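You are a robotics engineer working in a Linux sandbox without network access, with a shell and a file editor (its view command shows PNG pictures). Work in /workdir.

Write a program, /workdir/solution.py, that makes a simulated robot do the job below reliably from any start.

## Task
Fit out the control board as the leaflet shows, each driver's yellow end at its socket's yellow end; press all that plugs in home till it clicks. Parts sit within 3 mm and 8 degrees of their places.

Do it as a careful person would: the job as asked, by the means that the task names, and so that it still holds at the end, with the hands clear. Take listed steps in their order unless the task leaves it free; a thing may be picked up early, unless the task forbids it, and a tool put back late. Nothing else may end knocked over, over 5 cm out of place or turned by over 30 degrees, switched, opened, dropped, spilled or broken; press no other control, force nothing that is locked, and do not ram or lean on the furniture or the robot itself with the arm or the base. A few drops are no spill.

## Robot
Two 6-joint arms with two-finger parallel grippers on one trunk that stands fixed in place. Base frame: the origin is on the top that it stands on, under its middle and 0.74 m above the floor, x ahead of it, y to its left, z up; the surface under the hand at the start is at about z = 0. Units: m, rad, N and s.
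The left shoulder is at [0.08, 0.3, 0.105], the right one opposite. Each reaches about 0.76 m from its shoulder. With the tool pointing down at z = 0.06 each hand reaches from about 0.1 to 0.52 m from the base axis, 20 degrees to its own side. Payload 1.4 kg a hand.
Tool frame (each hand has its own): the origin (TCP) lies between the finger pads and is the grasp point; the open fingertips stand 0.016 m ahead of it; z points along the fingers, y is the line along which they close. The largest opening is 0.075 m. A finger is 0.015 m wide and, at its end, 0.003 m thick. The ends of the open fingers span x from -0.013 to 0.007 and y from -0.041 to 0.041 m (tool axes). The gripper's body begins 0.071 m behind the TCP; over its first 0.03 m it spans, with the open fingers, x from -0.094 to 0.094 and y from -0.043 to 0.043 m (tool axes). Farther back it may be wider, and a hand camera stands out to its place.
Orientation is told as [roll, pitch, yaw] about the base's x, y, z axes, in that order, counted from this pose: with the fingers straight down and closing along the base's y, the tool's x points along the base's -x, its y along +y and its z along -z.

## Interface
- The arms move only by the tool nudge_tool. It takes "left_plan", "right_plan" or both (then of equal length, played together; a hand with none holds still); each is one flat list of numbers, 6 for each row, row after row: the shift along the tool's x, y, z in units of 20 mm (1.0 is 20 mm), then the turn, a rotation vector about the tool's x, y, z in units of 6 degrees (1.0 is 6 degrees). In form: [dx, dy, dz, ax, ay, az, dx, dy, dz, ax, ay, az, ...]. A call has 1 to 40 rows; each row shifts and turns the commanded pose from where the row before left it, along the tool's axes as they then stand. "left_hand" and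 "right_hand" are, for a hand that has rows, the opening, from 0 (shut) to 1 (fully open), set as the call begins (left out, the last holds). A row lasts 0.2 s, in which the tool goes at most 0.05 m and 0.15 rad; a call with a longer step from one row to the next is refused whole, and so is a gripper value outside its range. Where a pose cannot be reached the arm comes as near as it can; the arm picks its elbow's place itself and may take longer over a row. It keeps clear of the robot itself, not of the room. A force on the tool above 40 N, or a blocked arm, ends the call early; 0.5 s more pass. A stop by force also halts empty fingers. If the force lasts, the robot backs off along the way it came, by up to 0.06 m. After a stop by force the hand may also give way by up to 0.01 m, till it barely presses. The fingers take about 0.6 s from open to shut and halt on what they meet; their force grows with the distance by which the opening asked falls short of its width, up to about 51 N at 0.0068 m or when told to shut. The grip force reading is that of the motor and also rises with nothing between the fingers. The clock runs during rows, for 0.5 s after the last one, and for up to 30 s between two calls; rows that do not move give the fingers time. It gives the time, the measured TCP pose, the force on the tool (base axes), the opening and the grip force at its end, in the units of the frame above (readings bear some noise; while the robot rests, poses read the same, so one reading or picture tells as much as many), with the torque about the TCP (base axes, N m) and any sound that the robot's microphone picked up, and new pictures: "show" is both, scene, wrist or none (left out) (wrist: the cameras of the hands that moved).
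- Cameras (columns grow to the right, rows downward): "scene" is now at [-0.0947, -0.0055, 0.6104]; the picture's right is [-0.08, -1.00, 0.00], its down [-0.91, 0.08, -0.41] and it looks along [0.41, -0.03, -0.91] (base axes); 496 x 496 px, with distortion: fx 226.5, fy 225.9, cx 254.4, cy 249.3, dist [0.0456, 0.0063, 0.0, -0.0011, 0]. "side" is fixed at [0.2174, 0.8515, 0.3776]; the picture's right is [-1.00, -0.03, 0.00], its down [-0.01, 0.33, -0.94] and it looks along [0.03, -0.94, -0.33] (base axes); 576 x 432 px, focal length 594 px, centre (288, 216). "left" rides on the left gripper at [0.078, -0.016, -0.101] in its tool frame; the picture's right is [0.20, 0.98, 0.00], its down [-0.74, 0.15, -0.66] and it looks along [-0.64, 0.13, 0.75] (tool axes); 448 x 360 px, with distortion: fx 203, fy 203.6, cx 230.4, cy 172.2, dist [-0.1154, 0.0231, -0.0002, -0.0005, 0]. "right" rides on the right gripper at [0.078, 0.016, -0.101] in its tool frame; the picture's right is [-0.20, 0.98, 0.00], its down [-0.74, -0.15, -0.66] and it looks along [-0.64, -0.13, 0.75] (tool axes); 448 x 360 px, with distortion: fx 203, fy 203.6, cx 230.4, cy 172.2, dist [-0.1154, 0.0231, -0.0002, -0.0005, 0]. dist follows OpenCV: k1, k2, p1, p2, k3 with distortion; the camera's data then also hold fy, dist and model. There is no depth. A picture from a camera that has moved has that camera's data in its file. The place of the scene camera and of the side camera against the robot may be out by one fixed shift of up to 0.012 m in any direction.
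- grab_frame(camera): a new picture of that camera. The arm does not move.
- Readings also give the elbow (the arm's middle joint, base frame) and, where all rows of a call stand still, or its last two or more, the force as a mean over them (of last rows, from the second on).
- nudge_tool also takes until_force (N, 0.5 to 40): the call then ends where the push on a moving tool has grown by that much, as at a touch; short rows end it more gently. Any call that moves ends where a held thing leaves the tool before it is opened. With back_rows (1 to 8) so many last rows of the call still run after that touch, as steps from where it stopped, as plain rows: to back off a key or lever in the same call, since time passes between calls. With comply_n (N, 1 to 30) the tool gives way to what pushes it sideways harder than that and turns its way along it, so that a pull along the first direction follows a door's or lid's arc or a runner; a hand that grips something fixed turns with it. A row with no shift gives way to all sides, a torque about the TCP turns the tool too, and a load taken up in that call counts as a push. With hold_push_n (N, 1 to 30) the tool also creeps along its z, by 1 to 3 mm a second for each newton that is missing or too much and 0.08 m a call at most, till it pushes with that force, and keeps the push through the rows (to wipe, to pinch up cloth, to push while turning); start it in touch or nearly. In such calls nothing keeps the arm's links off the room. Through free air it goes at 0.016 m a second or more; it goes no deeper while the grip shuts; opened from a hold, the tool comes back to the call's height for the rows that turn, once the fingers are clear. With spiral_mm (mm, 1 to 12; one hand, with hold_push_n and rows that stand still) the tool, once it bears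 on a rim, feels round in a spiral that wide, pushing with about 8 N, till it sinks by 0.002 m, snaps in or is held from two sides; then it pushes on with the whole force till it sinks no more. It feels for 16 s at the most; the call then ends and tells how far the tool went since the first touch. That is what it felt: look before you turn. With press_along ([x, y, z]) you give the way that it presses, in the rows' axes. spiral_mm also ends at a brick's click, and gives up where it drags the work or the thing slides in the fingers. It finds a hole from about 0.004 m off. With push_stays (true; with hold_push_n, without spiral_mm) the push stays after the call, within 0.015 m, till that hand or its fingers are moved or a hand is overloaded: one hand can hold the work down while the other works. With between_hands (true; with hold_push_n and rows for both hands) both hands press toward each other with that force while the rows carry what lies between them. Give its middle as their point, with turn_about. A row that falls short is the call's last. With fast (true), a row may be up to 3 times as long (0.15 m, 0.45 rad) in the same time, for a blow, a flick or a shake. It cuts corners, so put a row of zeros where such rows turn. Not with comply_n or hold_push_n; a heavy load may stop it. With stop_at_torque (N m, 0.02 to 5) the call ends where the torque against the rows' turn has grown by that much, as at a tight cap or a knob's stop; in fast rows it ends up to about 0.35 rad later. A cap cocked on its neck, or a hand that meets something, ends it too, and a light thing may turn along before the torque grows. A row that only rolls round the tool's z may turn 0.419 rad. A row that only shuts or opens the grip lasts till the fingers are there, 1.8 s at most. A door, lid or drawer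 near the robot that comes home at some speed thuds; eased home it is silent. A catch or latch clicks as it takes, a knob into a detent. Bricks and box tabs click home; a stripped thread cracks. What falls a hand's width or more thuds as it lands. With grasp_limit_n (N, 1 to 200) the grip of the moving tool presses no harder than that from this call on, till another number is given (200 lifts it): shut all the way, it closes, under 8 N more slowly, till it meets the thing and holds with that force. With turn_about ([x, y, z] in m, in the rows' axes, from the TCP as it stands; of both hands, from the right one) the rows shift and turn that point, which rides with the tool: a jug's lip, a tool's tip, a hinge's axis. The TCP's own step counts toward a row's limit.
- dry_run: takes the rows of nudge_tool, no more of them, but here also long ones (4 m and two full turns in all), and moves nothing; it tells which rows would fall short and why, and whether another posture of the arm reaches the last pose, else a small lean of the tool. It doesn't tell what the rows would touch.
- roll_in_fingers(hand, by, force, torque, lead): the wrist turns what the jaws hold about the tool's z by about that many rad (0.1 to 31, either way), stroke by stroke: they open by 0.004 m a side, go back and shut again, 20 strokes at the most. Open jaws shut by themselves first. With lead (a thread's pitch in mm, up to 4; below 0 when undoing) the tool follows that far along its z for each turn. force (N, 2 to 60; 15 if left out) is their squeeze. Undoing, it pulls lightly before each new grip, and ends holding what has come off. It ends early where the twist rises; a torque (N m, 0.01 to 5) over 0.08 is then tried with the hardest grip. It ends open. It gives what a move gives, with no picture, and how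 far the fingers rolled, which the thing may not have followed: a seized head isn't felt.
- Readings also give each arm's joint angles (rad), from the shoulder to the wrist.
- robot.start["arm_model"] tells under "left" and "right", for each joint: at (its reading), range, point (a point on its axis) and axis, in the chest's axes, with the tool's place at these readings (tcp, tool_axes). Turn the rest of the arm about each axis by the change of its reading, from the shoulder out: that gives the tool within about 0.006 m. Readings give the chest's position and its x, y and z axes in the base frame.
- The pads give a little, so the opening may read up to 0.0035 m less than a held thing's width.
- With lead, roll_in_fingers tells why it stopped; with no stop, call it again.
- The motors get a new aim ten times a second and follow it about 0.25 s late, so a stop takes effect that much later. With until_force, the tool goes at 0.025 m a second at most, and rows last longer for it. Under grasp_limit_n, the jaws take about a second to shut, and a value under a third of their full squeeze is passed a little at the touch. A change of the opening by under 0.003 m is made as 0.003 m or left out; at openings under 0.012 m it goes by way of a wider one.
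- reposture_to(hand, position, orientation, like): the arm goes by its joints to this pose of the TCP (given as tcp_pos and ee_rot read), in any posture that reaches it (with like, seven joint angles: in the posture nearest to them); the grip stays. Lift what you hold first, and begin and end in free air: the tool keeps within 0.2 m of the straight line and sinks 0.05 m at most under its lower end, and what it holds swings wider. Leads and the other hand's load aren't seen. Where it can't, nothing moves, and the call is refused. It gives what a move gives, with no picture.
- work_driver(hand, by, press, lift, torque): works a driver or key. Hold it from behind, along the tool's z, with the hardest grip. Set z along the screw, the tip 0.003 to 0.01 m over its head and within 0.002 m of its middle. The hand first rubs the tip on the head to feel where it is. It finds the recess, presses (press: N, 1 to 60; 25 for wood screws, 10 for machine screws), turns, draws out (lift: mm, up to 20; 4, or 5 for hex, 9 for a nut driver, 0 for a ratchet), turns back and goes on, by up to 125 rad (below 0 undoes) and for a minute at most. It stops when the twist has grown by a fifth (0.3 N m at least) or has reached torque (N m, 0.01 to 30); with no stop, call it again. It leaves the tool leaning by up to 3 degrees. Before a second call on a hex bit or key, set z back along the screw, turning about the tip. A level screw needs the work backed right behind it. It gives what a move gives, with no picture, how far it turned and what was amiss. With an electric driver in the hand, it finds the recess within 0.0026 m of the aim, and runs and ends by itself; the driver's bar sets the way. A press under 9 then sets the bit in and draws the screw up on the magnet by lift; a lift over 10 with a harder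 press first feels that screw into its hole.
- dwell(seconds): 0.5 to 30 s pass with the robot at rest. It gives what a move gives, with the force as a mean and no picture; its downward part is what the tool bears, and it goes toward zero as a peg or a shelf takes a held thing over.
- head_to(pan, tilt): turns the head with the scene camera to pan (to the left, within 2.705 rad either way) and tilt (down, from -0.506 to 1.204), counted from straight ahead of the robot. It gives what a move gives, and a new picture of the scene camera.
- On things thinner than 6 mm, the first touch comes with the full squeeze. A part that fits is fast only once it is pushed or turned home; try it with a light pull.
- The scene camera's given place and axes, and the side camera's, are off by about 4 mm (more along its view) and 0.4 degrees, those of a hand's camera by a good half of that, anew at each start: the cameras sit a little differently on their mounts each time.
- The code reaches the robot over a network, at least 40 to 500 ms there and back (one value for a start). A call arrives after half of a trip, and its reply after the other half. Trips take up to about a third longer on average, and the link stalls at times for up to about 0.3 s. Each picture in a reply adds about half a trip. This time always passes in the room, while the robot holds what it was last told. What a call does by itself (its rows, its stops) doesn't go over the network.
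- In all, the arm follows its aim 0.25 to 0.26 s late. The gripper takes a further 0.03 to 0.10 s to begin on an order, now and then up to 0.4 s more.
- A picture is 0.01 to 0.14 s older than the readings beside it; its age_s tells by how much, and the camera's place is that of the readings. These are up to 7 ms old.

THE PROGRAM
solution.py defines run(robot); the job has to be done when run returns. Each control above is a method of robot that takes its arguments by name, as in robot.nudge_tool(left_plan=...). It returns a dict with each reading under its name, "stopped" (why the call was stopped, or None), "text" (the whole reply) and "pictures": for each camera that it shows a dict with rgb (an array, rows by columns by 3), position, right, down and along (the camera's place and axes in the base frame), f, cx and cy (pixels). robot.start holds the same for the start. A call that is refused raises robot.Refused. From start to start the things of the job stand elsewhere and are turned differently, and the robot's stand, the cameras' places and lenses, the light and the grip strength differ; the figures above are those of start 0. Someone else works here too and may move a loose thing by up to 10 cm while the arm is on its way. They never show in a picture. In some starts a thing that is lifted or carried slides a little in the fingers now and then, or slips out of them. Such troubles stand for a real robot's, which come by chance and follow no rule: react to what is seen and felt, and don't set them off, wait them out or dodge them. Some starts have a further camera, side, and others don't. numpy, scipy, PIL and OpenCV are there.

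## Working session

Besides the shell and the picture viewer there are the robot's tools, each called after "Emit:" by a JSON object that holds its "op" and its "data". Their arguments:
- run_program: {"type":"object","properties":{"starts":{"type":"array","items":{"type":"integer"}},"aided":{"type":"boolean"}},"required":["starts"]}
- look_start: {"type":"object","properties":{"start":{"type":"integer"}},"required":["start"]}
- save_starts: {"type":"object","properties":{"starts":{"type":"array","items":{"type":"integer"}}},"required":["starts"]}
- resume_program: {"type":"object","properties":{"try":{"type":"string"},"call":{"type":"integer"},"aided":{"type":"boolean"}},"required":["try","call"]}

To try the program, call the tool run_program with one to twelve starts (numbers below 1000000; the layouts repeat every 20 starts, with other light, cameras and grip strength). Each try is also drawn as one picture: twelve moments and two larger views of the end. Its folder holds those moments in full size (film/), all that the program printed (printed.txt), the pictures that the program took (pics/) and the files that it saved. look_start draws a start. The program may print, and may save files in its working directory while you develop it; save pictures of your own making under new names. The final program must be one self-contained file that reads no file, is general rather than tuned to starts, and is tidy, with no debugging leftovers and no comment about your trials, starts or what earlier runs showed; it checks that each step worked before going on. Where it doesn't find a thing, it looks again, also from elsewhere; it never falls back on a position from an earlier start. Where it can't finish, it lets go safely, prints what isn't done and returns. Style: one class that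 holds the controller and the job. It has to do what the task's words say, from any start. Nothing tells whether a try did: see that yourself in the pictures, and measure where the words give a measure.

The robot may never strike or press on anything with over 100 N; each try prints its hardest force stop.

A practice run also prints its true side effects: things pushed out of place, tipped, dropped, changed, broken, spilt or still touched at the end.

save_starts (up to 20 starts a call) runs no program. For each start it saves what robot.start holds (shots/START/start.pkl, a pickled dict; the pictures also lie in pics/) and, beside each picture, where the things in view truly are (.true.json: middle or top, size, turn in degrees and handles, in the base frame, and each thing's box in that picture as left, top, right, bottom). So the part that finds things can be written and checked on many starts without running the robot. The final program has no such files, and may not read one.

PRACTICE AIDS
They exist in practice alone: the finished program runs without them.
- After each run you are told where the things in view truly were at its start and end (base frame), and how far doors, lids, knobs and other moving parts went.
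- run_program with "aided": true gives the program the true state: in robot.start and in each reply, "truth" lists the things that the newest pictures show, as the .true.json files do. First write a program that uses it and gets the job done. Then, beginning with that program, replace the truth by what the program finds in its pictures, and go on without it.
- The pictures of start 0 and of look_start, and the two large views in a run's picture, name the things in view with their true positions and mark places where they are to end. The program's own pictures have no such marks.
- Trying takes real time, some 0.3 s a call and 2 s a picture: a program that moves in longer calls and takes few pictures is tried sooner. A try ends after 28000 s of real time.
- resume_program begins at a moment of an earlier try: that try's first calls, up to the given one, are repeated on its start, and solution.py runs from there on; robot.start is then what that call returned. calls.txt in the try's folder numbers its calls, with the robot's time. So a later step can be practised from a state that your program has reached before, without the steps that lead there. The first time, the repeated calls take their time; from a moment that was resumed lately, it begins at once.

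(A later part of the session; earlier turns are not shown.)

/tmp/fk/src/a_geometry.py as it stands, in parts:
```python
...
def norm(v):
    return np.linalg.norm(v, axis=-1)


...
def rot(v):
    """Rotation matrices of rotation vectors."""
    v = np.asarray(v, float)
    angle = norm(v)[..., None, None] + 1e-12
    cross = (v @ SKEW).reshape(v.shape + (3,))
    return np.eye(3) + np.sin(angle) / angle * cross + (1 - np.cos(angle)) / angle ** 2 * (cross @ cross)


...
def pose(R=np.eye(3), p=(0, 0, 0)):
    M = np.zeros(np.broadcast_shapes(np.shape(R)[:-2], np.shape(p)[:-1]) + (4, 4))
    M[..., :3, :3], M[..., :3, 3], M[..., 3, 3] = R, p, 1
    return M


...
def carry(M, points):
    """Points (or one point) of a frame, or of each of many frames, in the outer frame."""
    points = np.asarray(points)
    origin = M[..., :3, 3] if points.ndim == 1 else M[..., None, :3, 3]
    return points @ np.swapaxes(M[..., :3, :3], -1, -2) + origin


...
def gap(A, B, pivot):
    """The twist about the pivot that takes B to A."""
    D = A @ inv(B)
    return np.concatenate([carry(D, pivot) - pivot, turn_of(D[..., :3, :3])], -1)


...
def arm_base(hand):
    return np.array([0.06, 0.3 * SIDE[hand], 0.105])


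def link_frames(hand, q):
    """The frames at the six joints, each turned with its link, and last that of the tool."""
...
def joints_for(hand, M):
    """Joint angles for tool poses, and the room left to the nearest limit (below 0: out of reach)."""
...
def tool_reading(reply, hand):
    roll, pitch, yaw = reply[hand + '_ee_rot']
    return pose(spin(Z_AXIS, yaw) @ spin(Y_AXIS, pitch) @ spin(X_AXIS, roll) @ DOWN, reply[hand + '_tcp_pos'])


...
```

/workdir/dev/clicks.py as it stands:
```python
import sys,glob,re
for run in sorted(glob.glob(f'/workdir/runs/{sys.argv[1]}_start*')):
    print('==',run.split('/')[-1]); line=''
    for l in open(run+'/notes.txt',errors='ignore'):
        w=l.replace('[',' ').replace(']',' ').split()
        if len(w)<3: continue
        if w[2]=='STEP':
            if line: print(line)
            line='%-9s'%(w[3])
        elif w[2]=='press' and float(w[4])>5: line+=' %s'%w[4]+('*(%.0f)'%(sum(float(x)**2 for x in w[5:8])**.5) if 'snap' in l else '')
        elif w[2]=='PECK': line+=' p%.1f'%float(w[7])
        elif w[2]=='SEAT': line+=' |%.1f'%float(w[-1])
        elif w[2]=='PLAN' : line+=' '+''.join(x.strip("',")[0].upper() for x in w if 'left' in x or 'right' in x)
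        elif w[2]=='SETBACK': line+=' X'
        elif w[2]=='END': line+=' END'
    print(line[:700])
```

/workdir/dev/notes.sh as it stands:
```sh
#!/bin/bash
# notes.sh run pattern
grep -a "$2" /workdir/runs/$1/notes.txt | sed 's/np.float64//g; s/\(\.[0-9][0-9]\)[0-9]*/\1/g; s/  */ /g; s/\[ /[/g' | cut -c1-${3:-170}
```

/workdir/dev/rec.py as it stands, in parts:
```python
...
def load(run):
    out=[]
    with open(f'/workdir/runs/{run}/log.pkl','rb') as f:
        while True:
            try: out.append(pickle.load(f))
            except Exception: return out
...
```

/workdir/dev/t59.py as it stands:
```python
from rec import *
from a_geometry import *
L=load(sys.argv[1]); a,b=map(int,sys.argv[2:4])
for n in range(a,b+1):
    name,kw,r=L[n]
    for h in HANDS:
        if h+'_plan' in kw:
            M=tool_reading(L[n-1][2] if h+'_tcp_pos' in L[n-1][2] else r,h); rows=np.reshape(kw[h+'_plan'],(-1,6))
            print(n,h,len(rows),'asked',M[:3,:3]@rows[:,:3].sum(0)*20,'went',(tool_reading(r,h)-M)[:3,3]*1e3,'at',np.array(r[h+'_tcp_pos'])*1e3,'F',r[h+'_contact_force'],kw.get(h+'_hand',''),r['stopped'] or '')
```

View /workdir/start0/pics/000_side.png

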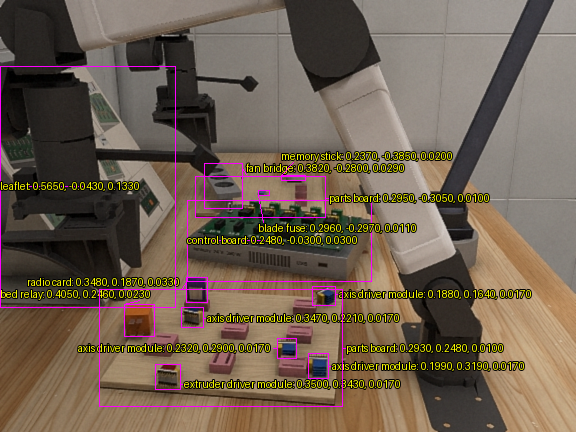

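```bash
cd /workdir/dev; cat > t61.py <<'EOF'
from rec import *
from c_models import *
ev,ok=pickle.load(open('/tmp/body.pkl','rb'))
def seg(P,a,b):
    t=np.clip((P-a)@(b-a)/((b-a)@(b-a)),0,1); return norm(P-a-t[:,None]*(b-a)).min()
def feats(h,q):
    F=link_frames(h,q); R=carry(F[-1],np.array([[.078,-.016*SIDE[h],-.101]])); S=carry(F[-1],np.array([[-.094,y,z] for y in(-.043,.043) for z in(-.07,-.1)]))
    return np.r_[seg(R,F[1,:3,3],F[2,:3,3]),seg(R,arm_base(h)*[1,1,0],arm_base(h)),seg(R,np.array([0,0,0.]),np.array([0,0,.5])),carry(inv(F[1]),R[0]),R[0]*[1,SIDE[h],1]]*1e3
for h,q,run,n,m in ev: print(run,n,feats(h,q).round())
A=np.array([feats(h,q) for h,q,*_ in ok]); print(len(A)); print(np.percentile(A,[0,.1,.5,1,3],axis=0).round())
for k in np.argsort(A[:,0])[:12]: print(ok[k][2:4],A[k].round(),ok[k][1])
for k in np.argsort(A[:,2])[:5]: print(ok[k][2:4],A[k].round(),ok[k][1])
EOF
python3 t61.py | cut -c1-150
```

```text
012_start0 81 [ 55.  98. 358.  54. -12.  65. 116. 339. 176.]
012_start0 83 [ 53. 104. 340.  53.   5.  77. 123. 317. 187.]
012_start2 77 [ 56. 100. 301.  53.  18.  70. 117. 278. 184.]
012_start2 78 [ 56. 100. 301.  53.  18.  70. 117. 278. 184.]
012_start3 86 [ 55. 101. 339.  55.  -4.  71. 119. 317. 185.]
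012_start3 87 [ 55. 101. 339.  55.  -4.  71. 119. 317. 185.]
012_start6 63 [ 60.  85. 262.  53.  28.  47.  80. 249. 170.]
012_start6 74 [ 54. 107. 318.  54.  -1.  79. 129. 291. 187.]
012_start6 77 [ 56.  99. 316.  54.  14.  66. 129. 289. 175.]
012_start6 78 [ 56.  99. 316.  54.  13.  66. 129. 289. 175.]
012_start7 75 [ 56.  97. 315.  53.  21.  64. 127. 288. 174.]
012_start7 76 [ 56.  97. 315.  53.  21.  64. 127. 288. 174.]
012_start8 73 [ 54.  96. 326.  54.   6.  66. 118. 303. 182.]
012_start8 74 [ 54.  96. 325.  53.   6.  66. 117. 303. 182.]
012_start9 66 [ 66. 102. 358.  58. -32.  60. 131. 333. 171.]
012_start9 67 [ 66. 102. 358.  58. -32.  60. 131. 333. 171.]
012_start9 100 [ 61.  84. 257.  53. -29.  37.  89. 241. 156.]
012_start9 101 [ 60.  84. 259.  53. -28.  37.  91. 242. 157.]
012_start9 105 [ 59.  87. 318.  53.  26.  46. 122. 294. 165.]
017_start0 80 [ 52. 112. 326.  52.   6.  91. 107. 308. 206.]
017_start0 81 [ 52. 111. 326.  51.   6.  91. 107. 308. 206.]
017_start2 73 [ 64.  95. 338.  62. -18.  49. 135. 311. 163.]
017_start2 74 [ 64.  95. 338.  62. -18.  49. 134. 310. 163.]
021_start0 50 [ 64.  82. 326.  55. -34.  37. 113. 306. 168.]
021_start0 51 [ 65.  83. 326.  55. -34.  37. 113. 306. 168.]
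021_start0 82 [ 61.  92. 346.  59.  15.  52. 117. 325. 173.]
021_start0 83 [ 60.  92. 345.  59.  14.  53. 117. 325. 173.]
021_start11 69 [ 69.  90. 359.  59. -35.  41. 106. 343. 169.]
021_start11 70 [ 69.  90. 359.  59. -35.  41. 106. 343. 169.]
021_start11 84 [ 69.  89. 342.  64.  27.  24. 139. 313. 145.]
021_start11 85 [ 69.  89. 342.  64.  27.  25. 138. 313. 145.]
021_start11 91 [ 67.  91. 242.  62.  26.  35.  85. 226. 152.]
021_start11 92 [ 67.  91. 242.  61.  26.  35.  85. 226. 152.]
021_start2 91 [ 69.  90. 372.  65. -21.  29. 113. 355. 152.]
021_start6 476 [ 180.  194.  305.  122. -129.  -30.  227.  204.  131.]
9549
[[  54.   86.  126.   40. -139. -135.   22. -258.   59.]
 [  62.   94.  136.   53. -139. -118.   84. -217.   60.]
 [  85.  108.  144.   65. -139.  -95.  107. -127.   73.]
 [  92.  114.  155.   72. -139.  -85.  121.  -97.   79.]
 [ 106.  126.  185.   92. -134.  -63.  143.  -72.   88.]]
('012_start8', 75) [ 54.  96. 325.  53.   6.  66. 118. 303. 182.] [-0.15 -0.22  2.06  1.52  0.29  0.08]
('012_start0', 82) [ 55.  98. 358.  54. -12.  65. 116. 339. 176.] [-0.43 -0.11  2.05  1.53 -0.32 -0.41]
('012_start5', 90) [ 56. 110. 325.  56.  -8.  78. 141. 292. 179.] [ 0.19  0.07  2.03  1.55  0.32 -0.02]
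('012_start5', 89) [ 56. 110. 325.  56.  -8.  78. 141. 292. 179.] [ 0.19  0.07  2.03  1.55  0.32 -0.02]
('012_start3', 68) [ 57. 119. 348.  57.   7.  90. 139. 319. 192.] [-0.32  0.05  1.99  1.63  0.25  0.06]
('012_start3', 67) [ 57. 119. 348.  57.   7.  90. 139. 319. 192.] [-0.32  0.05  1.99  1.63  0.25  0.06]
('012_start6', 72) [ 57. 111. 333.  55. -16.  81. 133. 305. 188.] [ 0.16 -0.05  2.04  1.56  0.12 -0.2 ]
('012_start6', 73) [ 57. 111. 333.  55. -16.  81. 133. 305. 188.] [ 0.15 -0.05  2.04  1.56  0.12 -0.2 ]
('012_start9', 107) [ 62. 111. 350.  58.  22.  75. 145. 319. 174.] [-0.47  0.09  2.03  1.54  0.06  0.08]
('012_start9', 106) [ 62. 111. 350.  58.  22.  75. 145. 319. 174.] [-0.47  0.09  2.03  1.54  0.06  0.08]
('012_start5', 94) [ 62. 126. 350.  61.  10.  98. 131. 325. 207.] [ 0.2  -0.07  1.96  1.64 -0.03  0.2 ]
('012_start5', 95) [ 62. 126. 350.  61.  10.  98. 131. 324. 207.] [ 0.2  -0.07  1.96  1.64 -0.03  0.19]
('011_start9', 111) [216. 234. 126. 187.  80. -72. 105.  70. 115.] [ 1.03 -0.42  2.2   0.96  0.47  1.33]
('011_start9', 112) [216. 234. 126. 187.  80. -72. 105.  70. 115.] [ 1.03 -0.42  2.2   0.96  0.47  1.33]
('021_start11', 922) [265. 284. 127. 225. 139.  41. 120.  42. 207.] [ 0.79 -0.28  2.38 -0.05 -0.55  1.47]
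('021_start11', 923) [265. 283. 127. 225. 139.  41. 120.  42. 207.] [ 0.79 -0.28  2.38 -0.05 -0.55  1.47]
('021_start11', 927) [265. 283. 127. 225. 139.  41. 120.  42. 207.] [ 0.79 -0.28  2.38 -0.06 -0.55  1.48]
```

```bash
cd /workdir/dev; python3 t59.py 021_start2 898 905; ./notes.sh 021_start2 '' 190 | awk '$2>=890 && $2<=960' | grep -v 'large parts' | head -50; python3 - <<'EOF'
from rec import *
from a_geometry import *
L=load('021_start2')
M=tool_reading(L[901][2],'right')
for n in (902,903):
    for k,r in enumerate(np.reshape(L[n][1]['right_plan'],(-1,6))):
        M=M@pose(rot(r[3:]*np.radians(6)),r[:3]*.02); N=tool_reading(L[n][2],'right'); d=gap(M,N,N[:3,3]); print(n,k+1,round(norm(d[:3])*1e3),round(norm(d[3:]),2),joints_for('right',M)[0]-joints_for('right',N)[0])
EOF
```

```text
898 right 1 asked [0. 0. 0.] went [-0.1  0.   0.2] at [404.3  37.1  93.7] F [-0.6, 0.9, 0.1]  
899 right 2 asked [ -1.75  -0.42 -18.48] went [ -1.9  -0.7 -17.9] at [402.4  36.4  75.8] F [1.4, 1.1, 0.7]  
900 right 1 asked [0. 0. 0.] went [-0.1  0.   0. ] at [402.3  36.4  75.8] F [0.4, -0.8, 0.2]  
901 right 1 asked [ 0.05  0.46 -6.83] went [ 0.1  0.4 -6.9] at [402.4  36.8  68.9] F [0.5, -0.2, 1.9]  
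902 right 12 asked [-23.54 -27.51 -57.93] went [-0.8 -0.8 -3.4] at [401.6  36.   65.5] F [-0.2, -0.6, 11.5]  
903 right 17 asked [-41.71 -41.01 -94.1 ] went [1.6 4.8 5.2] at [403.2  40.8  70.7] F [-0.3, 0.6, 0.2]  stopped in row 17 (right hand): the arm was blocked (hand on something outside); the commanded pose is now the measured one
904 left 3 asked [-7.72  1.88 28.9 ] went [-7.9  3.1 22.7] at [531.8  93.1  58.8] F [-1.1, 0.5, -0.7]  
905 right 2 asked [ -8.98 -10.92  26.35] went [-13.  -12.7  12.5] at [390.8  26.2  82. ] F [1.6, 1.7, -0.7]  
1355 894 settle left 5 [-1.74 -1.04 -0.06 -2.43 0.54 1.99]
1356 895 large-no control board left doubt 7.76 agree 2 4
1356 895 part stick left left wide True area 899 colour -0.27 values [2.91 2.94] miss [-1.06 1.66 4.36 110.23 56.92 12.61] odds -1.33
1356 895 hold right 2.39 [0. -0.01 0.05]
1363 898 large control board right doubt 3.82 agree 10 10 cost 0.59 miss [0.15 -1. -0.82 2.25 0.33 -0.42] chi 1.28
1363 898 part stick left right wide True area 293 colour -0.31 values [2.45 2.66] miss [-3.78 -5.33 -4.9 111.34 -69.02 -39.03] odds 1.52
1365 899 settle right 1 [0.24 0.14 -0.62 2.08 -2.18 -0.99]
1366 900 large control board right doubt 2.07 agree 7 8 cost 0.55 miss [-0.11 -0.48 -0.13 0.9 -0.79 -0.29] chi 1.1
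1367 901 settle right 1 [0.04 -0.02 0.06 1.93 -1.66 -0.89]
1370 902 press right 10 [0.25 -0.68 11.55] [-0.8 -0.89 -0.37 -3.7 -0.19 -4.94] 
1375 903 press right 28 [-0.04 0.3 25.74] [0.91 4.5 4.68 29.09 5.3 -13.13] 
1375 903 SETBACK the right hand was stopped: stopped in row 17 (right hand): the arm was blocked (hand on something outside); the commanded pose is now the measured one
1377 905 PLAN memory stick 5.13 ['left', 'right', 'left'] [0.42 0.18 2.51]
1387 908 large control board left doubt 1.56 agree 4 6 cost 0.68 miss [-0.19 -0.57 -0.67 1.58 -1.21 0.5 ] chi 0.5
1387 908 part stick left left wide True area 1404 colour 1.0 values [3.09 3.14 3.19] miss [-0.56 1.33 3.3 -179.64 -49.96 -37.74] odds 0.21
1394 911 part stick left right near True area 1305 colour 0.25 values [3.47] miss [-0.93 0.78 -0.1 -10.99 -23.3 -12.15] odds -1.81
1397 915 settle right 3 [0.26 -0.89 -2.39 -8.65 7.54 0.07]
1398 916 part stick left right near True area 1692 colour -0.32 values [3.68] miss [-1.36 -0.4 1.06 17.82 -27.2 -13.26] odds -2.28
1402 920 settle right 3 [0.4 -0.22 -2.81 -7.88 10.78 -3.36]
1403 921 part stick left right wide True area 1689 colour -0.27 values [3.57 3.6 ] miss [0.02 -0.01 0.98 15.46 -16.53 -6.98] odds -2.83
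1406 924 settle right 3 [-0.24 -0.02 -0.22 4.51 -0.78 1.91]
1407 925 shut right 17.0 18.0 52.6
1409 927 settle left 0 [2.38 1.15 0.26 1.07 0.41 -2.06]
1410 928 part stick right right wide True area 1849 colour -0.51 values [3.74 3.84] miss [-0.18 -0.21 0.23 9.67 -4.49 22.93] odds -2.38
1411 929 large control board left doubt 1.24 agree 8 10 cost 0.71 miss [-0.68 1.09 0.06 -2.49 -1.6 -1.58] chi 1.76
1411 929 part stick right left near True area 1116 colour 0.21 values [3.48] miss [1.49 -0.66 2.88 -24.82 -18.39 7.4 ] odds -2.56
1416 930 PLAN memory stick 3.75 ['right', 'left'] [0.18 2.51]
1418 932 part stick right right wide True area 1859 colour -0.3 values [2.89 3.05] miss [-0.25 -0.18 4.89 -36.99 -12.39 -7.17] odds -3.26
1423 935 large control board left doubt 1.37 agree 8 11 cost 0.76 miss [-0.2 -0.81 -0.35 1.9 -1.07 1.74] chi 0.64
1423 935 part stick right left wide True area 1061 colour 0.14 values [3.19 3.51] miss [2.07 -2.77 5.84 -26.66 -7.56 -4.1 ] odds -2.1
1428 939 settle left 3 [0.57 -0.25 1.83 -1.65 -4.38 3.42]
1428 940 large control board left doubt 1.14 agree 7 7 cost 0.77 miss [-0.69 0.79 -0.01 -1.43 -1.6 -1.02] chi 0.93
1428 940 part stick right left wide True area 1276 colour 0.29 values [3.24 3.13 3.36] miss [-0.17 -0.61 2.1 -10.79 -14.67 4.63] odds -3.64
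1432 944 settle left 3 [0.59 -0.5 1.15 -5.5 -4.44 -0.59]
1433 945 large control board left doubt 0.98 agree 7 8 cost 0.64 miss [-0.04 -0.36 -0.4 1.3 -0.05 0.19] chi 0.59
1433 945 part stick right left near True area 1269 colour 0.04 values [3.57] miss [0. -0.35 0.4 -0.62 -6.96 5.31] odds -3.95
1438 949 settle left 3 [0.09 -0.71 0.23 1.27 -11.76 1.5 ]
1439 950 shut left 16.7 18.0 52.9
1441 952 settle right 0 [-1.56 -1.22 -0.96 -4.36 6.02 2.84]
1442 953 large control board left doubt 1.22 agree 6 7 cost 0.71 miss [-0.68 0.28 -0.12 -0.59 -1.54 -0.55] chi 0.34
1442 953 part stick left left wide True area 1556 colour 0.09 values [3.51 3.47 3.57] miss [0.04 -0.15 2.83 -4.51 -26.38 -16.59] odds -2.48
1444 954 part stick left right wide True area 1293 colour -0.16 values [3.64 3.65] miss [-1.03 0.64 -0.98 -3.62 8.37 4.86] odds -2.14
1448 955 PLAN memory stick 2.07 ['left'] [2.07]
1453 957 large control board left doubt 4.99 agree 3 4 cost 0.58 miss [0.72 -0.09 -0.27 2.43 2.14 -0.41] chi 1.14
1453 957 part stick left left wide True area 1556 colour -0.07 values [2.43 2.47] miss [0.35 -0.45 2.56 10.97 1.22 -9.11] odds -4.08
1459 959 large control board right doubt 4.24 agree 3 6 cost 0.92 miss [0.85 0.07 0.41 -1.18 0.93 2.42] chi 0.81
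1459 959 part stick left right near True area 555 colour -0.39 values [2.84] miss [0.04 0.42 0.18 22.45 8.8 1.49] odds -4.16
902 1 1 0.01 [-0.    0.   -0.01  0.   -0.01 -0.  ]
902 2 7 0.02 [-0.    0.01 -0.    0.01  0.   -0.01]
902 3 14 0.04 [-0.    0.02  0.    0.02  0.01 -0.01]
902 4 21 0.07 [-0.    0.02  0.01  0.04  0.01 -0.01]
902 5 29 0.09 [-0.    0.03  0.01  0.05  0.02 -0.01]
902 6 36 0.12 [-0.    0.04  0.02  0.06  0.03 -0.02]
902 7 43 0.14 [-0.    0.04  0.02  0.07  0.03 -0.02]
902 8 50 0.16 [-0.    0.05  0.03  0.08  0.04 -0.02]
902 9 58 0.19 [-0.    0.05  0.03  0.1   0.04 -0.02]
902 10 65 0.21 [-0.    0.06  0.04  0.11  0.05 -0.03]
902 11 65 0.21 [-0.    0.06  0.04  0.11  0.05 -0.03]
902 12 65 0.21 [-0.    0.06  0.04  0.11  0.05 -0.03]
903 1 79 0.26 [ 0.    0.07  0.05  0.13  0.08 -0.05]
903 2 87 0.29 [ 0.    0.08  0.06  0.14  0.09 -0.05]
903 3 95 0.31 [ 0.    0.08  0.06  0.16  0.09 -0.05]
903 4 102 0.34 [ 0.    0.09  0.07  0.17  0.1  -0.05]
903 5 109 0.36 [ 0.    0.1   0.07  0.18  0.11 -0.06]
903 6 117 0.39 [ 0.    0.1   0.08  0.2   0.11 -0.06]
903 7 124 0.42 [ 0.    0.11  0.08  0.21  0.12 -0.06]
903 8 131 0.44 [ 0.    0.12  0.09  0.22  0.13 -0.06]
903 9 139 0.47 [ 0.    0.12  0.09  0.23  0.13 -0.07]
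903 10 146 0.49 [ 0.    0.13  0.1   0.25  0.14 -0.07]
903 11 153 0.52 [ 0.    0.14  0.1   0.26  0.15 -0.07]
903 12 160 0.55 [ 0.    0.14  0.11  0.27  0.15 -0.07]
903 13 167 0.57 [ 0.    0.15  0.11  0.29  0.16 -0.08]
903 14 174 0.6 [ 0.    0.16  0.12  0.3   0.17 -0.08]
903 15 180 0.62 [ 0.    0.16  0.12  0.31  0.17 -0.08]
903 16 180 0.62 [ 0.    0.16  0.12  0.31  0.17 -0.08]
903 17 180 0.62 [ 0.    0.16  0.12  0.31  0.17 -0.08]
```

```bash
cd /workdir/dev; cat > t62.py <<'EOF'
from rec import *
from a_geometry import *
import glob
for run in sorted(glob.glob(f'/workdir/runs/{sys.argv[1]}_*')):
    L=load(run.split('/')[-1]); P=[l.split() for l in open(run+'/notes.txt',errors='ignore') if l.split()[2:3]==['press']]; last=0; out=[]
    for w in P:
        n,h=int(w[1]),w[3]
        if n!=last+1: M=tool_reading(L[n-1][2],h)
        last=n
        for r in np.reshape(L[n][1][h+'_plan'],(-1,6)): M=M@pose(rot(r[3:]*np.radians(6)),r[:3]*.02)
        N=tool_reading(L[n][2],h); d=gap(M,N,N[:3,3]); out.append((round(norm(d[:3])*1e3),round(float(norm(d[3:])),2),round(float(abs(joints_for(h,M)[0]-joints_for(h,N)[0]).max()),2),w[4],n,bool(L[n][2]['stopped'])))
    print(run[-10:],sorted(out)[::-1][:6]); del L
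EOF
python3 t62.py 021
```

```text
021_start0 [(77, 0.38, 0.34, '24', 1001, False), (72, 0.36, 0.32, '22', 945, False), (72, 0.35, 0.31, '22', 979, False), (63, 0.24, 0.09, '28', 909, False), (60, 0.19, 0.09, '22', 521, False), (59, 0.29, 0.26, '18', 978, False)]
21_start11 [(72, 0.29, 0.19, '14', 948, False), (61, 0.23, 0.09, '22', 334, False), (59, 0.2, 0.09, '22', 670, False), (52, 0.22, 0.15, '10', 947, False), (52, 0.2, 0.07, '22', 520, False), (52, 0.19, 0.07, '18', 333, False)]
021_start2 [(180, 0.62, 0.31, '28', 903, True), (128, 0.46, 0.2, '28', 977, False), (89, 0.35, 0.29, '14', 1003, False), (87, 0.29, 0.12, '18', 533, False), (85, 0.29, 0.13, '18', 639, False), (77, 0.26, 0.11, '18', 770, False)]
021_start3 [(90, 0.29, 0.14, '34', 420, False), (86, 0.27, 0.14, '34', 440, False), (80, 0.26, 0.13, '30', 419, False), (79, 0.24, 0.13, '30', 439, False), (72, 0.23, 0.12, '26', 418, False), (69, 0.22, 0.12, '26', 438, False)]
021_start6 [(107, 0.36, 0.17, '22', 394, False), (107, 0.36, 0.15, '22', 220, False), (106, 0.37, 0.18, '22', 327, False), (103, 0.35, 0.16, '22', 236, False), (93, 0.31, 0.13, '18', 393, False), (91, 0.31, 0.14, '18', 326, False)]
021_start8 [(84, 0.29, 0.13, '24', 213, False), (83, 0.28, 0.11, '22', 391, False), (80, 0.25, 0.11, '24', 236, False), (79, 0.25, 0.13, '24', 335, False), (76, 0.25, 0.12, '22', 429, False), (76, 0.24, 0.1, '22', 136, False)]
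```

```bash
cd /workdir; python3 dev/clicks.py 021 | grep -a '==\|memory' | cut -c1-600; for s in 0 11; do echo; dev/notes.sh 021_start$s '' 170 | awk '/STEP memory/{f=1} /STEP fan/{f=0} f' | grep -v 'large parts\|settle' | cut -d' ' -f2- | head -75; done
```

```text
== 021_start0
memory    RL RL L 10 28 p11.7 p11.2 p11.3 p11.4 10 14 18 22 |10.8 p12.8 p11.7 p11.6 p11.4 10 14 18 22 |11.9 p12.1 p12.2 10 14 18 24 |11.9 p11.7 p8.9 10 14*(9) |1.4 END
== 021_start11
memory    RL RL L 10 28 p6.6 10 14*(7) |-1.8 END
== 021_start2
memory    RL RL L 10 28 X LRL RL L 10 28 p11.3 p11.1 p10.8 10 14*(11) |1.0 END
== 021_start3
== 021_start6
memory    RL RL L p10.7 p11.8 p12.4 p12.0 10 14 10 14 |-21.8 X LR X L p-14.7 p-15.5 p-16.0 p-16.0 10 14 |-38.8 X LR X LR X LR X LR X LR
== 021_start8

842 STEP memory stick
842 PLAN memory stick 2.19 ['right', 'left'] [0.18 1.01]
846 part stick None right near True area 1475 colour 1.4 values [2.95] miss [1.04 -0.89 -0.35 38.88 -17.34 -10.45] odds -2.2
851 part stick None right near True area 1937 colour 1.17 values [2.52] miss [-0.04 0.23 0.74 21.07 -13.75 -1.75] odds -5.24
856 part stick None right near True area 1916 colour 1.13 values [2.55] miss [0.39 0.14 0.62 27.49 -17.8 -2.7 ] odds -5.32
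861 shut right 17.0 18.0 51.4
863 part stick right right near True area 2200 colour 0.84 values [2.5] miss [-0.21 -0.08 0.5 -4.29 -5.81 -4.98] odds -2.35
863 PLAN memory stick 2.19 ['right', 'left'] [0.18 1.01]
865 large control board right doubt 2.4 agree 6 7 cost 0.59 miss [-0.27 -0.87 -0.47 1.85 -1.67 0.61] chi 1.0
865 part stick right right near True area 2205 colour -0.39 values [2.56] miss [-0.04 -0.01 0.05 14.39 -13.34 0.24] odds -3.61
868 large-no control board left doubt 2.72 agree 0 1
868 part stick right left near True area 1408 colour -0.22 values [2.76] miss [-1.67 -0.69 -0.34 10.67 3.09 15.6 ] odds -1.14
873 large control board left doubt 2.74 agree 3 4 cost 0.71 miss [0.85 -0.53 -0.73 3.45 1.88 1.72] chi 2.05
873 part stick right left wide True area 2003 colour -0.09 values [3.09 3.01 3.11] miss [-0.08 -0.24 0.57 34.51 14.38 11.14] odds -3.12
878 large control board left doubt 1.68 agree 2 3 cost 0.66 miss [0.01 0.04 0.17 -0.42 0.01 0.02] chi 0.1
878 part stick right left near True area 1944 colour -0.11 values [3.12] miss [-0.49 0.1 0.72 -3.82 10.9 11. ] odds -2.76
883 shut left 17.0 18.0 50.9
886 large control board left doubt 3.07 agree 4 5 cost 0.67 miss [0.55 -0.44 -0.58 2.75 1.52 1.15] chi 1.54
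886 part stick left left wide True area 2436 colour -0.15 values [2.57 3.17] miss [0.07 0.15 -2.29 74.12 22.6 -4.74] odds -2.15
887 large control board right doubt 2.05 agree 10 11 cost 0.57 miss [0.21 1.12 0.72 -3.5 1.34 0.01] chi 2.64
887 part stick left right wide True area 1399 colour -0.16 values [2.37 2.4 ] miss [-0.45 -1.34 4.12 -109.45 31.94 -1.52] odds -2.03
888 PLAN memory stick 1.0 ['left'] [1.]
890 large control board left doubt 3.1 agree 0 5 cost 0.86 miss [0.17 -0.13 -0.05 0.78 1.88 -0.26] chi 0.8
890 part stick left left near True area 2434 colour 0.66 values [3.34] miss [0.11 -0.13 -0.48 -17.17 -0.25 5.55] odds -3.75
892 large-no control board right doubt 4.27 agree 0 2
892 part stick left right near True area 481 colour 1.05 values [3.33] miss [1.16 1.65 -0.09 -6.74 3.66 4.17] odds -1.88
897 large control board left doubt 3.47 agree 2 5 cost 0.77 miss [-0.27 -0.01 -0.2 0.75 0.84 -0.81] chi 0.49
897 part stick left left near True area 2494 colour 1.06 values [3.7] miss [0.11 -0.25 0.44 -4.93 3. 2.69] odds -4.23
897 hold right 0.42 [0.1 0.05 0.06]
900 large control board right doubt 2.61 agree 12 13 cost 0.53 miss [0.35 0.33 0.53 0.77 1.1 -0.42] chi 2.61
905 large control board right doubt 1.84 agree 10 11 cost 0.56 miss [-0.98 0.52 -0.05 -0.74 -2.37 1.8 ] chi 4.01
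908 press right 10 [-0.49 0.84 12.9 ] [-0.51 -0.56 1.17 2.92 1.92 0.85] 
909 press right 28 [-0.67 0.26 27.29] [-2.06 -4.61 -4.1 -20.04 11.36 2.78] 
916 press left 5 [1.77 5.62 -0.24] [-1.11 0.34 0.58 -2.2 2.72 0.52] 
917 PECK [0. 0.] [-1.72 0.46 11.71 4.27 -1.13 5.12]
924 press left 5 [1.53 5.32 0.51] [0.52 -0.3 0.91 -7.56 -0.32 0.85] 
925 PECK [0. 0.] [0.61 1.33 11.25 4.66 2.69 -1.41]
932 press left 5 [1.8 5.95 0.4 ] [-1. 0.45 0.43 -5.42 -3.18 -3.63] 
933 PECK [0. 0.] [-1.37 0.81 11.33 6.5 -1.29 -0.52]
940 press left 5 [2.34 5.2 0.22] [0.36 -0.44 1.24 1.56 1.38 2.52] 
941 PECK [0. 0.] [1.07 -1.8 11.4 8.81 -8.11 8.13]
942 press left 10 [3.25 8.2 0.24] [-0.25 -2.66 1.7 -9.41 0.3 1.81] 
943 press left 14 [3.25 14.65 0.28] [-0.47 -3.37 1.9 -12.55 0.4 1.09] 
944 press left 18 [5.27 17.17 0.48] [-0.46 -3.91 2.33 -16.64 0.81 4.37] 
945 press left 22 [5.91 21.66 0.07] [-0.75 -4.75 2.85 -16.97 2.83 10.87] 
947 large control board left doubt 4.11 agree 0 5 cost 0.92 miss [1.21 -0.7 -0.81 2.17 0.18 3.34] chi 2.87
947 part stick left left near True area 2404 colour 0.32 values [3.68] miss [0.01 -0.01 -0.02 0.42 -0.86 0.3 ] odds -4.53
947 SEAT 0 False [1.88 -2.25 10.42 15.84 -34.75 11.22] 10.79
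954 press left 5 [1.81 7.95 1.01] [0.87 2.45 -1.26 8.09 -1.07 5.49] 
955 PECK [0. 0.] [-0.07 2.77 12.82 10.81 -5.96 5.13]
962 press left 5 [2. 7.82 0.23] [-0.29 1.25 0.07 0.9 -0.42 0.04] 
963 PECK [0. 0.] [-0.21 -0.88 11.7 6.82 0.76 -5.02]
966 press left 5 [1.36 7.99 0.36] [0.35 0.66 -0.81 1.28 3.52 -1.06] 
967 PECK [0. 0.] [-0.57 2.75 11.62 5.5 -0.36 11.3 ]
974 press left 5 [1.79 6.67 0.26] [-0.18 0.86 -0.71 1.92 5.31 -1.62] 
975 PECK [0. 0.] [-2.14 2.2 11.41 7.33 2.23 12.2 ]
976 press left 10 [3.95 10.83 0.85] [0.05 -1.74 0.97 -11.25 1.16 -4.18] 
977 press left 14 [2.27 15.3 0.51] [0.3 -2.51 1.4 -11.83 2.46 -8.46] 
978 press left 18 [4.78 17.44 0.19] [-0.13 -3.13 1.66 -13.72 3.12 -6.44] 
979 press left 22 [6.33 21.43 -0.1 ] [0.24 -3.55 2.1 -18.77 0.97 -7.33] 
981 large control board left doubt 4.35 agree 3 5 cost 0.8 miss [0.86 -1. -0.95 1.73 -2.03 3.38] chi 3.59
981 part stick left left near True area 2468 colour 0.63 values [3.7] miss [0.29 -1.16 0.15 -5.6 -4.52 5.92] odds -1.6
981 SEAT 1 False [-2.49 3.82 11.75 20.08 13.26 15.85] 11.95
988 press left 5 [0.51 4.71 0.21] [0.38 2.26 0.31 -0.66 -1.8 -4.42] 
989 PECK [0. 0.5] [0.47 -0.85 12.08 4.45 3.95 -5.7 ]
996 press left 5 [2.74 6.34 1.07] [-0.18 0.87 0.41 3.13 2.81 0.91] 
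997 PECK [0. 0.5] [-0.39 0.42 12.24 5.37 -4.09 4.46]
998 press left 10 [1.72 9.06 0.21] [-1.1 -2.3 1.46 -8.46 0.03 -6.14] 
999 press left 14 [3.78 12.49 0.03] [-1.25 -2.82 1.83 -13.78 -0.05 -7.56] 
1000 press left 18 [5.1 16.45 0.02] [-1.21 -3.43 2.25 -18.53 -4.35 -9.83] 
1001 press left 24 [6.78 20.84 0.13] [-1.21 -4.44 2.85 -24.46 -3.13 -12.51] 
1003 large control board left doubt 3.92 agree 3 5 cost 0.81 miss [-0.16 -0.53 -2.87 4.63 -4.53 0.52] chi 6.76
1003 part stick left left near True area 2459 colour 0.45 values [3.64] miss [0.25 -0.47 0.39 3.81 3.23 -1.99] odds -2.91
1003 SEAT 2 False [-2.01 2. 11.88 -1.8 3.11 4.78] 11.91
1010 press left 5 [0.23 7.27 -0.02] [0.53 1.4 -0.9 5.06 5.17 -0.92] 

874 STEP memory stick
874 PLAN memory stick 2.93 ['right', 'left'] [0.22 1.64]
878 part stick None right near True area 1479 colour 1.25 values [3.16] miss [0.93 0.33 1.22 32.85 -11.12 -10.43] odds -2.24
883 part stick None right near True area 1810 colour 1.02 values [2.85] miss [0.14 0.11 0.83 12.34 -19.5 -9.54] odds -5.33
888 part stick None right near True area 1830 colour 1.06 values [2.74] miss [0.73 0.13 0.49 14.57 7.66 -5.96] odds -4.56
893 shut right 17.0 18.0 55.0
895 part stick right right near True area 2019 colour 0.72 values [2.91] miss [-0.27 -0.31 1.09 4.84 -25.2 -11.75] odds -2.37
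895 PLAN memory stick 3.08 ['right', 'left'] [0.22 1.85]
897 large control board right doubt 2.47 agree 9 11 cost 0.73 miss [-0.4 -0.43 -0.04 -0.75 -1.96 1.39] chi 1.36
897 part stick right right near True area 2018 colour -0.47 values [2.95] miss [-0.03 0.09 0.23 5.9 -10.38 -2.46] odds -3.8
900 large control board left doubt 1.98 agree 11 13 cost 0.69 miss [-0.84 -1.71 -0.24 2.23 0.08 -0.38] chi 4.54
900 part stick right left near True area 754 colour -0.2 values [2.95] miss [0.05 0.53 0.17 -10.77 -6.49 -3.68] odds -2.18
905 large control board left doubt 1.85 agree 10 12 cost 0.62 miss [-0.66 -0.09 -0.26 -1.08 -0.6 -1.13] chi 1.54
905 part stick right left near True area 852 colour 0.25 values [3.06] miss [-0.55 -0.09 -0.19 1.97 1.19 -2.15] odds -2.98
909 large control board left doubt 1.34 agree 10 12 cost 0.6 miss [-0.52 -0.14 -0.14 -0.72 -0.41 -0.78] chi 1.4
909 part stick right left wide True area 851 colour 0.01 values [2.88 2.92 2.96] miss [-0.15 0. 0.32 -0.58 2.4 -8.21] odds -3.26
914 shut left 17.0 18.0 55.4
917 large control board left doubt 1.43 agree 9 10 cost 0.61 miss [-0.16 -1.25 -0.23 2.32 0.59 -0.03] chi 3.39
917 part stick left left near True area 898 colour -0.34 values [2.53] miss [-0.17 -1.56 0.37 41.43 -17.52 -5.81] odds -1.52
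918 large control board right doubt 1.8 agree 11 11 cost 0.76 miss [-0.12 1.22 0.72 -4.76 -0.22 1.13] chi 2.86
918 part stick left right near True area 1339 colour -0.2 values [3.53] miss [0.42 -0.69 -0.22 16.62 -1.82 -6.86] odds -2.05
919 PLAN memory stick 1.89 ['left'] [1.89]
921 large control board left doubt 2.21 agree 3 6 cost 0.81 miss [-0.27 1.27 0.09 -1.9 -1.39 2.47] chi 1.26
921 part stick left left near True area 879 colour -0.08 values [3.45] miss [0.07 0.33 0.05 -5.05 -6.65 -11.61] odds -3.54
923 large control board right doubt 2.41 agree 5 7 cost 0.59 miss [1.01 -1.76 -0.44 4.94 1.64 1.67] chi 4.68
923 part stick left right wide True area 672 colour -0.4 values [2.89 2.9 ] miss [0.56 -0.76 0.5 10.79 -4.86 -7.64] odds -2.83
926 large control board left doubt 1.66 agree 7 10 cost 0.82 miss [0.36 1.1 -0.12 -1.95 0.72 0.34] chi 1.46
926 part stick left left near True area 894 colour -0.0 values [3.52] miss [-0.13 0.26 0.05 12.44 -10.13 -10.45] odds -3.95
926 hold right 0.53 [0.1 0.07 0.06]
929 large control board right doubt 3.63 agree 11 13 cost 0.67 miss [0.59 -0.74 -1.51 1.86 4.15 -1.11] chi 2.42
929 part stick left right wide True area 682 colour -0.42 values [3.25 3.58 3.71] miss [-7.42 3.95 3.72 -54.99 -112.1 -14.23] odds -0.71
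932 large control board right doubt 2.37 agree 9 11 cost 0.65 miss [0.09 1.23 0.38 -0.49 -1.39 3.82] chi 3.64
937 press right 10 [-1.05 -0.72 12.11] [0.76 -0.24 1.58 -4.6 1.94 4.27] 
938 press right 28 [-0.89 1.82 26.86] [-1.41 -2.73 -3.05 -17.95 11.82 7.91] 
945 press left 5 [-1.25 3.91 0.12] [-1.04 -3.97 1.51 -11.68 6.04 -3.68] 
946 PECK [0. 0.] [-0.49 -1.53 6.62 -8.37 -3.8 7.03]
947 press left 10 [0.51 7.65 -0.25] [0.05 -6.01 1.7 -16. -3.71 -9.07] 
948 press left 14 [0.17 6.88 -0.45] [0.63 -11.15 2.38 -37.1 -7.83 -16.45] snap
949 SEAT 0 True [-1.47 -2.08 -1.98 -33.59 10.03 6.8 ] -1.75
954 large control board left doubt 2.13 agree 6 8 cost 0.84 miss [0.72 0.42 -0.34 -0.29 1.78 0.56] chi 0.7
954 part stick board left near True area 743 colour 1.35 values [3.05] miss [-0.24 1.55 0.83 96.93 34.07 39.25] odds 0.05
954 END memory stick True True [-1.37 -2.75 -2.64 13.04 6.58 5.74]
954 STEP Z2 driver
954 PLAN Z2 driver 2.73 ['left', 'right'] [0.6 0.82]
958 large control board left doubt 1.63 agree 1 3 cost 0.9 miss [0.63 -2.79 -0.26 7.21 2.13 0.9 ] chi 5.76
958 part driver None left wide True area 605 colour 0.6 values [0.48 0.53 0.73] miss [-0.87 0.93 2.31 11.05 3.32 1.95] odds -1.96
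963 part driver None left near False area 722 colour -0.07 values [-0.04] miss [0.17 -0.64 -0.5 -13.82 -8.53 -0.36] odds -3.81
963 SETBACK the driver is not where it was
```

```bash
cd /workdir; dev/notes.sh 021_start6 '' 170 | awk '/STEP memory/{f=1} f' | grep -v 'large parts\|settle' | cut -d' ' -f2- | sed -n 18,90p; cat runs/021_*/notes.txt | grep -a 'large control' | sed 's/\[/ /g;s/\]/ /g' | awk '{g=($11<=8)?"few":"many"; print g,$13,$NF}' | python3 -c "
import sys,numpy as np
R=[l.split() for l in sys.stdin]
for g in('few','many'):
    v=np.array([[float(x) for x in r[1:]] for r in R if r[0]==g]); print(g,len(v),np.percentile(v,[50,90,97,99,100],axis=0).T)
"
```

```text
841 part stick left left wide True area 2116 colour 0.03 values [3.13 3.06 3.17] miss [-0.06 -1.63 4.2 -43.06 -35.78 -16.87] odds -1.99
842 part stick left right near True area 1359 colour -0.19 values [3.] miss [-2.49 -0.27 -0.68 -18. -2.38 -8.43] odds -1.39
843 PLAN memory stick 0.98 ['left'] [0.98]
845 large control board left doubt 3.76 agree 2 4 cost 0.72 miss [0.24 0.21 0.86 -1.34 -0.77 1.75] chi 0.87
845 part stick left left near True area 2140 colour 0.23 values [3.07] miss [0.1 -0.35 1.47 28.98 -2.58 -2.2 ] odds -4.19
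847 large control board right doubt 3.61 agree 5 9 cost 0.86 miss [-1.16 -0.71 0.61 0.61 -3.81 -0.91] chi 1.92
847 part stick left right wide True area 217 colour -0.28 values [1.92 1.97] miss [1.83 -2.37 1.7 169.22 -24.93 -207.45] odds 13.78
851 large control board left doubt 3.53 agree 0 5 cost 0.77 miss [0.47 -0.27 0.52 0.5 -0.05 1.33] chi 1.25
851 part stick left left wide True area 2392 colour 0.55 values [2.45 2.82] miss [-0.47 2.53 2.15 262.75 44.52 37.72] odds 9.55
851 hold right inf 
858 press left 5 [-2.44 -4.32 0.2 ] [-1.09 2.44 0.33 11.36 2.91 0.33] 
859 PECK [0. 0.] [0.69 -0.25 10.74 2.29 1.55 -0.45]
866 press left 5 [-2.67 -3.74 0.35] [-0.53 2.51 -2.11 18. 3.6 1.58] 
867 PECK [0. 0.] [0.49 2.86 11.84 -5.88 2.47 -6.77]
874 press left 5 [-2.19 -4.77 -0.02] [-2.42 1.87 -2.66 15.46 5.57 -2.62] 
875 PECK [0. 0.] [1.35 0.06 12.45 -0.7 3.73 0.93]
882 press left 5 [-0.08 -5.57 -0.29] [-1.48 2.39 -2.44 11.76 0.7 3.74] 
883 PECK [0. 0.] [2.02 0.66 11.97 -0.73 4.51 -1.85]
884 press left 10 [-2.52 -8.97 0.26] [2.31 6.38 0.23 20.56 -4.46 8.07] 
885 press left 14 [-2.86 -11.57 2.04] [7.67 15.14 1.88 50.48 -24.33 21.46] 
887 press left 10 [-2.24 -10.21 0.68] [2.28 7.08 1.18 25.37 -5.72 9.13] 
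888 press left 14 [-1.98 -11.01 1.01] [11.56 22.99 3.07 75.59 -37.03 26.52] 
890 large control board left doubt 5.43 agree 0 5 cost 0.76 miss [0.38 -1.63 1.84 1. -3.35 -0.58] chi 8.98
890 part stick left left near True area 189 colour -0.76 values [3.27] miss [-0.1 -0.18 0.21 21.64 -12.42 1.47] odds -1.34
890 SEAT 0 False [-6.43 -6.18 -22.62 -123.6 -38.85 35.61] -21.76
890 SETBACK the stick sits askew in the fingers
891 PLAN memory stick 2.69 ['left', 'right'] [0.19 1.5 ]
894 part stick left left wide True area 924 colour -0.58 values [1.48 1.7 1.72] miss [0.16 -4.21 0.72 -341.35 -111.3 3.26] odds 16.58
895 SETBACK the right hand cannot reach there
895 PLAN memory stick 1.19 ['left'] [1.19]
897 large control board left doubt 3.38 agree 0 3 cost 1.01 miss [-1.16 -3.08 -2.49 10.48 -0.59 -9.67] chi 13.66
897 part stick left left wide True area 1313 colour 0.79 values [1.43 2.76] miss [1.71 1.72 -24.53 -13.24 -26.63 19.05] odds 3.07
899 large control board right doubt 1.79 agree 0 3 cost 1.49 miss [4.36 -0.34 -2.65 -1.64 10.27 -1.62] chi 15.11
899 part stick left right near True area 631 colour 0.54 values [2.43] miss [21.45 -3.01 -6.94 -86.13 -50.65 -5.93] odds 9.71
906 large control board left doubt 3.59 agree 0 3 cost 0.55 miss [-0.72 -1.9 -0.21 6.7 -2.89 -4.41] chi 6.8
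906 part stick left left wide True area 1917 colour 0.37 values [2.78 2.91 2.94] miss [-0.78 -0.62 1.03 98.5 -20.57 -1.93] odds -1.04
906 hold right inf 
913 press left 5 [1.2 -3.62 0.39] [4.34 25.25 -1.38 94.98 -6.91 22.22] 
914 PECK [0. 0.] [4.72 2.06 -14.67 -89.53 -21.51 -26.32]
921 press left 5 [-0.61 -0.09 -0.43] [3.19 26.08 1.76 91.88 -7.05 25.89] 
922 PECK [0. 0.] [5.33 -4.34 -15.46 -83. -21.87 -22.36]
929 press left 5 [1.2 -3.59 0.61] [4.89 26.66 1.99 86.87 -12.56 30.54] 
930 PECK [0. 0.] [4.79 0.01 -16.01 -82.41 -28.99 -17.42]
937 press left 5 [-0.72 -0.44 -0.29] [3.73 27.02 -0.18 96.95 -1.2 29.05] 
938 PECK [0. 0.] [4.79 0.21 -15.99 -90.07 -26.21 -27.88]
939 press left 10 [-2.13 -9.27 -0.42] [1.08 5.63 0.96 20.31 1.7 4.47] 
940 press left 14 [-1.09 -8.39 -1.44] [12.21 23.96 3.03 80.21 -32.02 15.29] 
942 large control board left doubt 4.07 agree 0 3 cost 0.94 miss [-1.56 -1.8 2.42 4.24 -6.79 -4.12] chi 13.59
942 SEAT 0 False [-3.38 -6.66 -39.83 -159.95 -43.62 -3.04] -38.76
942 SETBACK the stick sits askew in the fingers
943 PLAN memory stick 2.7 ['left', 'right'] [0.19 1.51]
946 large control board left doubt 1.42 agree 0 5 cost 1.5 miss [-1.73 2.39 0.85 -6.05 -5.5 -1.79] chi 8.4
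946 part stick left left near True area 784 colour -0.44 values [1.17] miss [0.32 1.4 -1.1 85.53 -15.44 22.76] odds 0.16
949 part stick left right wide True area 969 colour -0.02 values [1.11 1.83 2.13] miss [0.5 9.08 1.6 781.95 -251.76 -24.41] odds 50.24
954 large-no control board right doubt 2.97 agree 0 1
954 part stick left right wide True area 1194 colour -1.18 values [1.84 2.05 2.58] miss [-2.42 -8.26 2.72 214.49 -127.5 -122.97] odds 13.17
958 large control board right doubt 2.94 agree 0 6 cost 1.5 miss [-2.63 0.31 1.52 -1.59 -5.32 -1.84] chi 5.02
958 part stick left right wide True area 1174 colour -0.64 values [1.36 2.93] miss [2.6 4.26 8.29 497.29 -216.98 -74.48] odds 49.62
961 SETBACK the right hand is held off the stick
962 PLAN memory stick 2.76 ['left', 'right'] [0.19 1.57]
965 large control board left doubt 3.55 agree 0 5 cost 1.11 miss [1.14 -1.3 -1.3 4.45 3.05 2.05] chi 4.82
965 part stick left left wide True area 1517 colour -0.64 values [1.76 1.37 1.88] miss [2.43 -11. -6.31 -148.41 -83.45 -15.67] odds 3.49
968 large-no control board right doubt 3.14 agree 0 0
968 part stick left right wide True area 942 colour -0.35 values [2.3 2.5 2.52] miss [1.92 -0.53 9.3 -142.57 -21.23 -42.7 ] odds 1.35
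973 large-no control board right doubt 3.04 agree 0 0
973 part stick left right wide True area 1194 colour -0.28 values [1.96 3.19] miss [-2.04 -3.02 -1.45 512.4 -245.5 -98.14] odds 32.79
978 large control board right doubt 3.33 agree 0 3 cost 1.5 miss [0.27 -0.28 0.19 0.43 -1.14 2.28] chi 1.0
978 part stick left right wide True area 1174 colour 0.07 values [2.22 2.25] miss [2.46 7.1 -0.83 483.92 -197.71 -100.85] odds 43.45
981 SETBACK the right hand is held off the stick
982 PLAN memory stick 2.76 ['left', 'right'] [0.19 1.57]
985 large control board left doubt 1.57 agree 0 8 cost 1.59 miss [0.59 3.02 1.81 -7.3 2.76 -4.9 ] chi 13.42
985 part stick left left near True area 436 colour -0.4 values [1.3] miss [-0.75 -0.04 0.98 37.67 11.96 67.13] odds -1.89
988 large-no control board right doubt 3.51 agree 0 2
few 184 [[ 0.75    1.01    1.3675  1.5153  2.04  ]
 [ 1.255   5.02    9.592  13.6019 15.11  ]]
many 528 [[ 0.68    0.9     1.0238  1.1646  1.53  ]
 [ 1.565   4.04    5.369   6.9882 20.63  ]]
```

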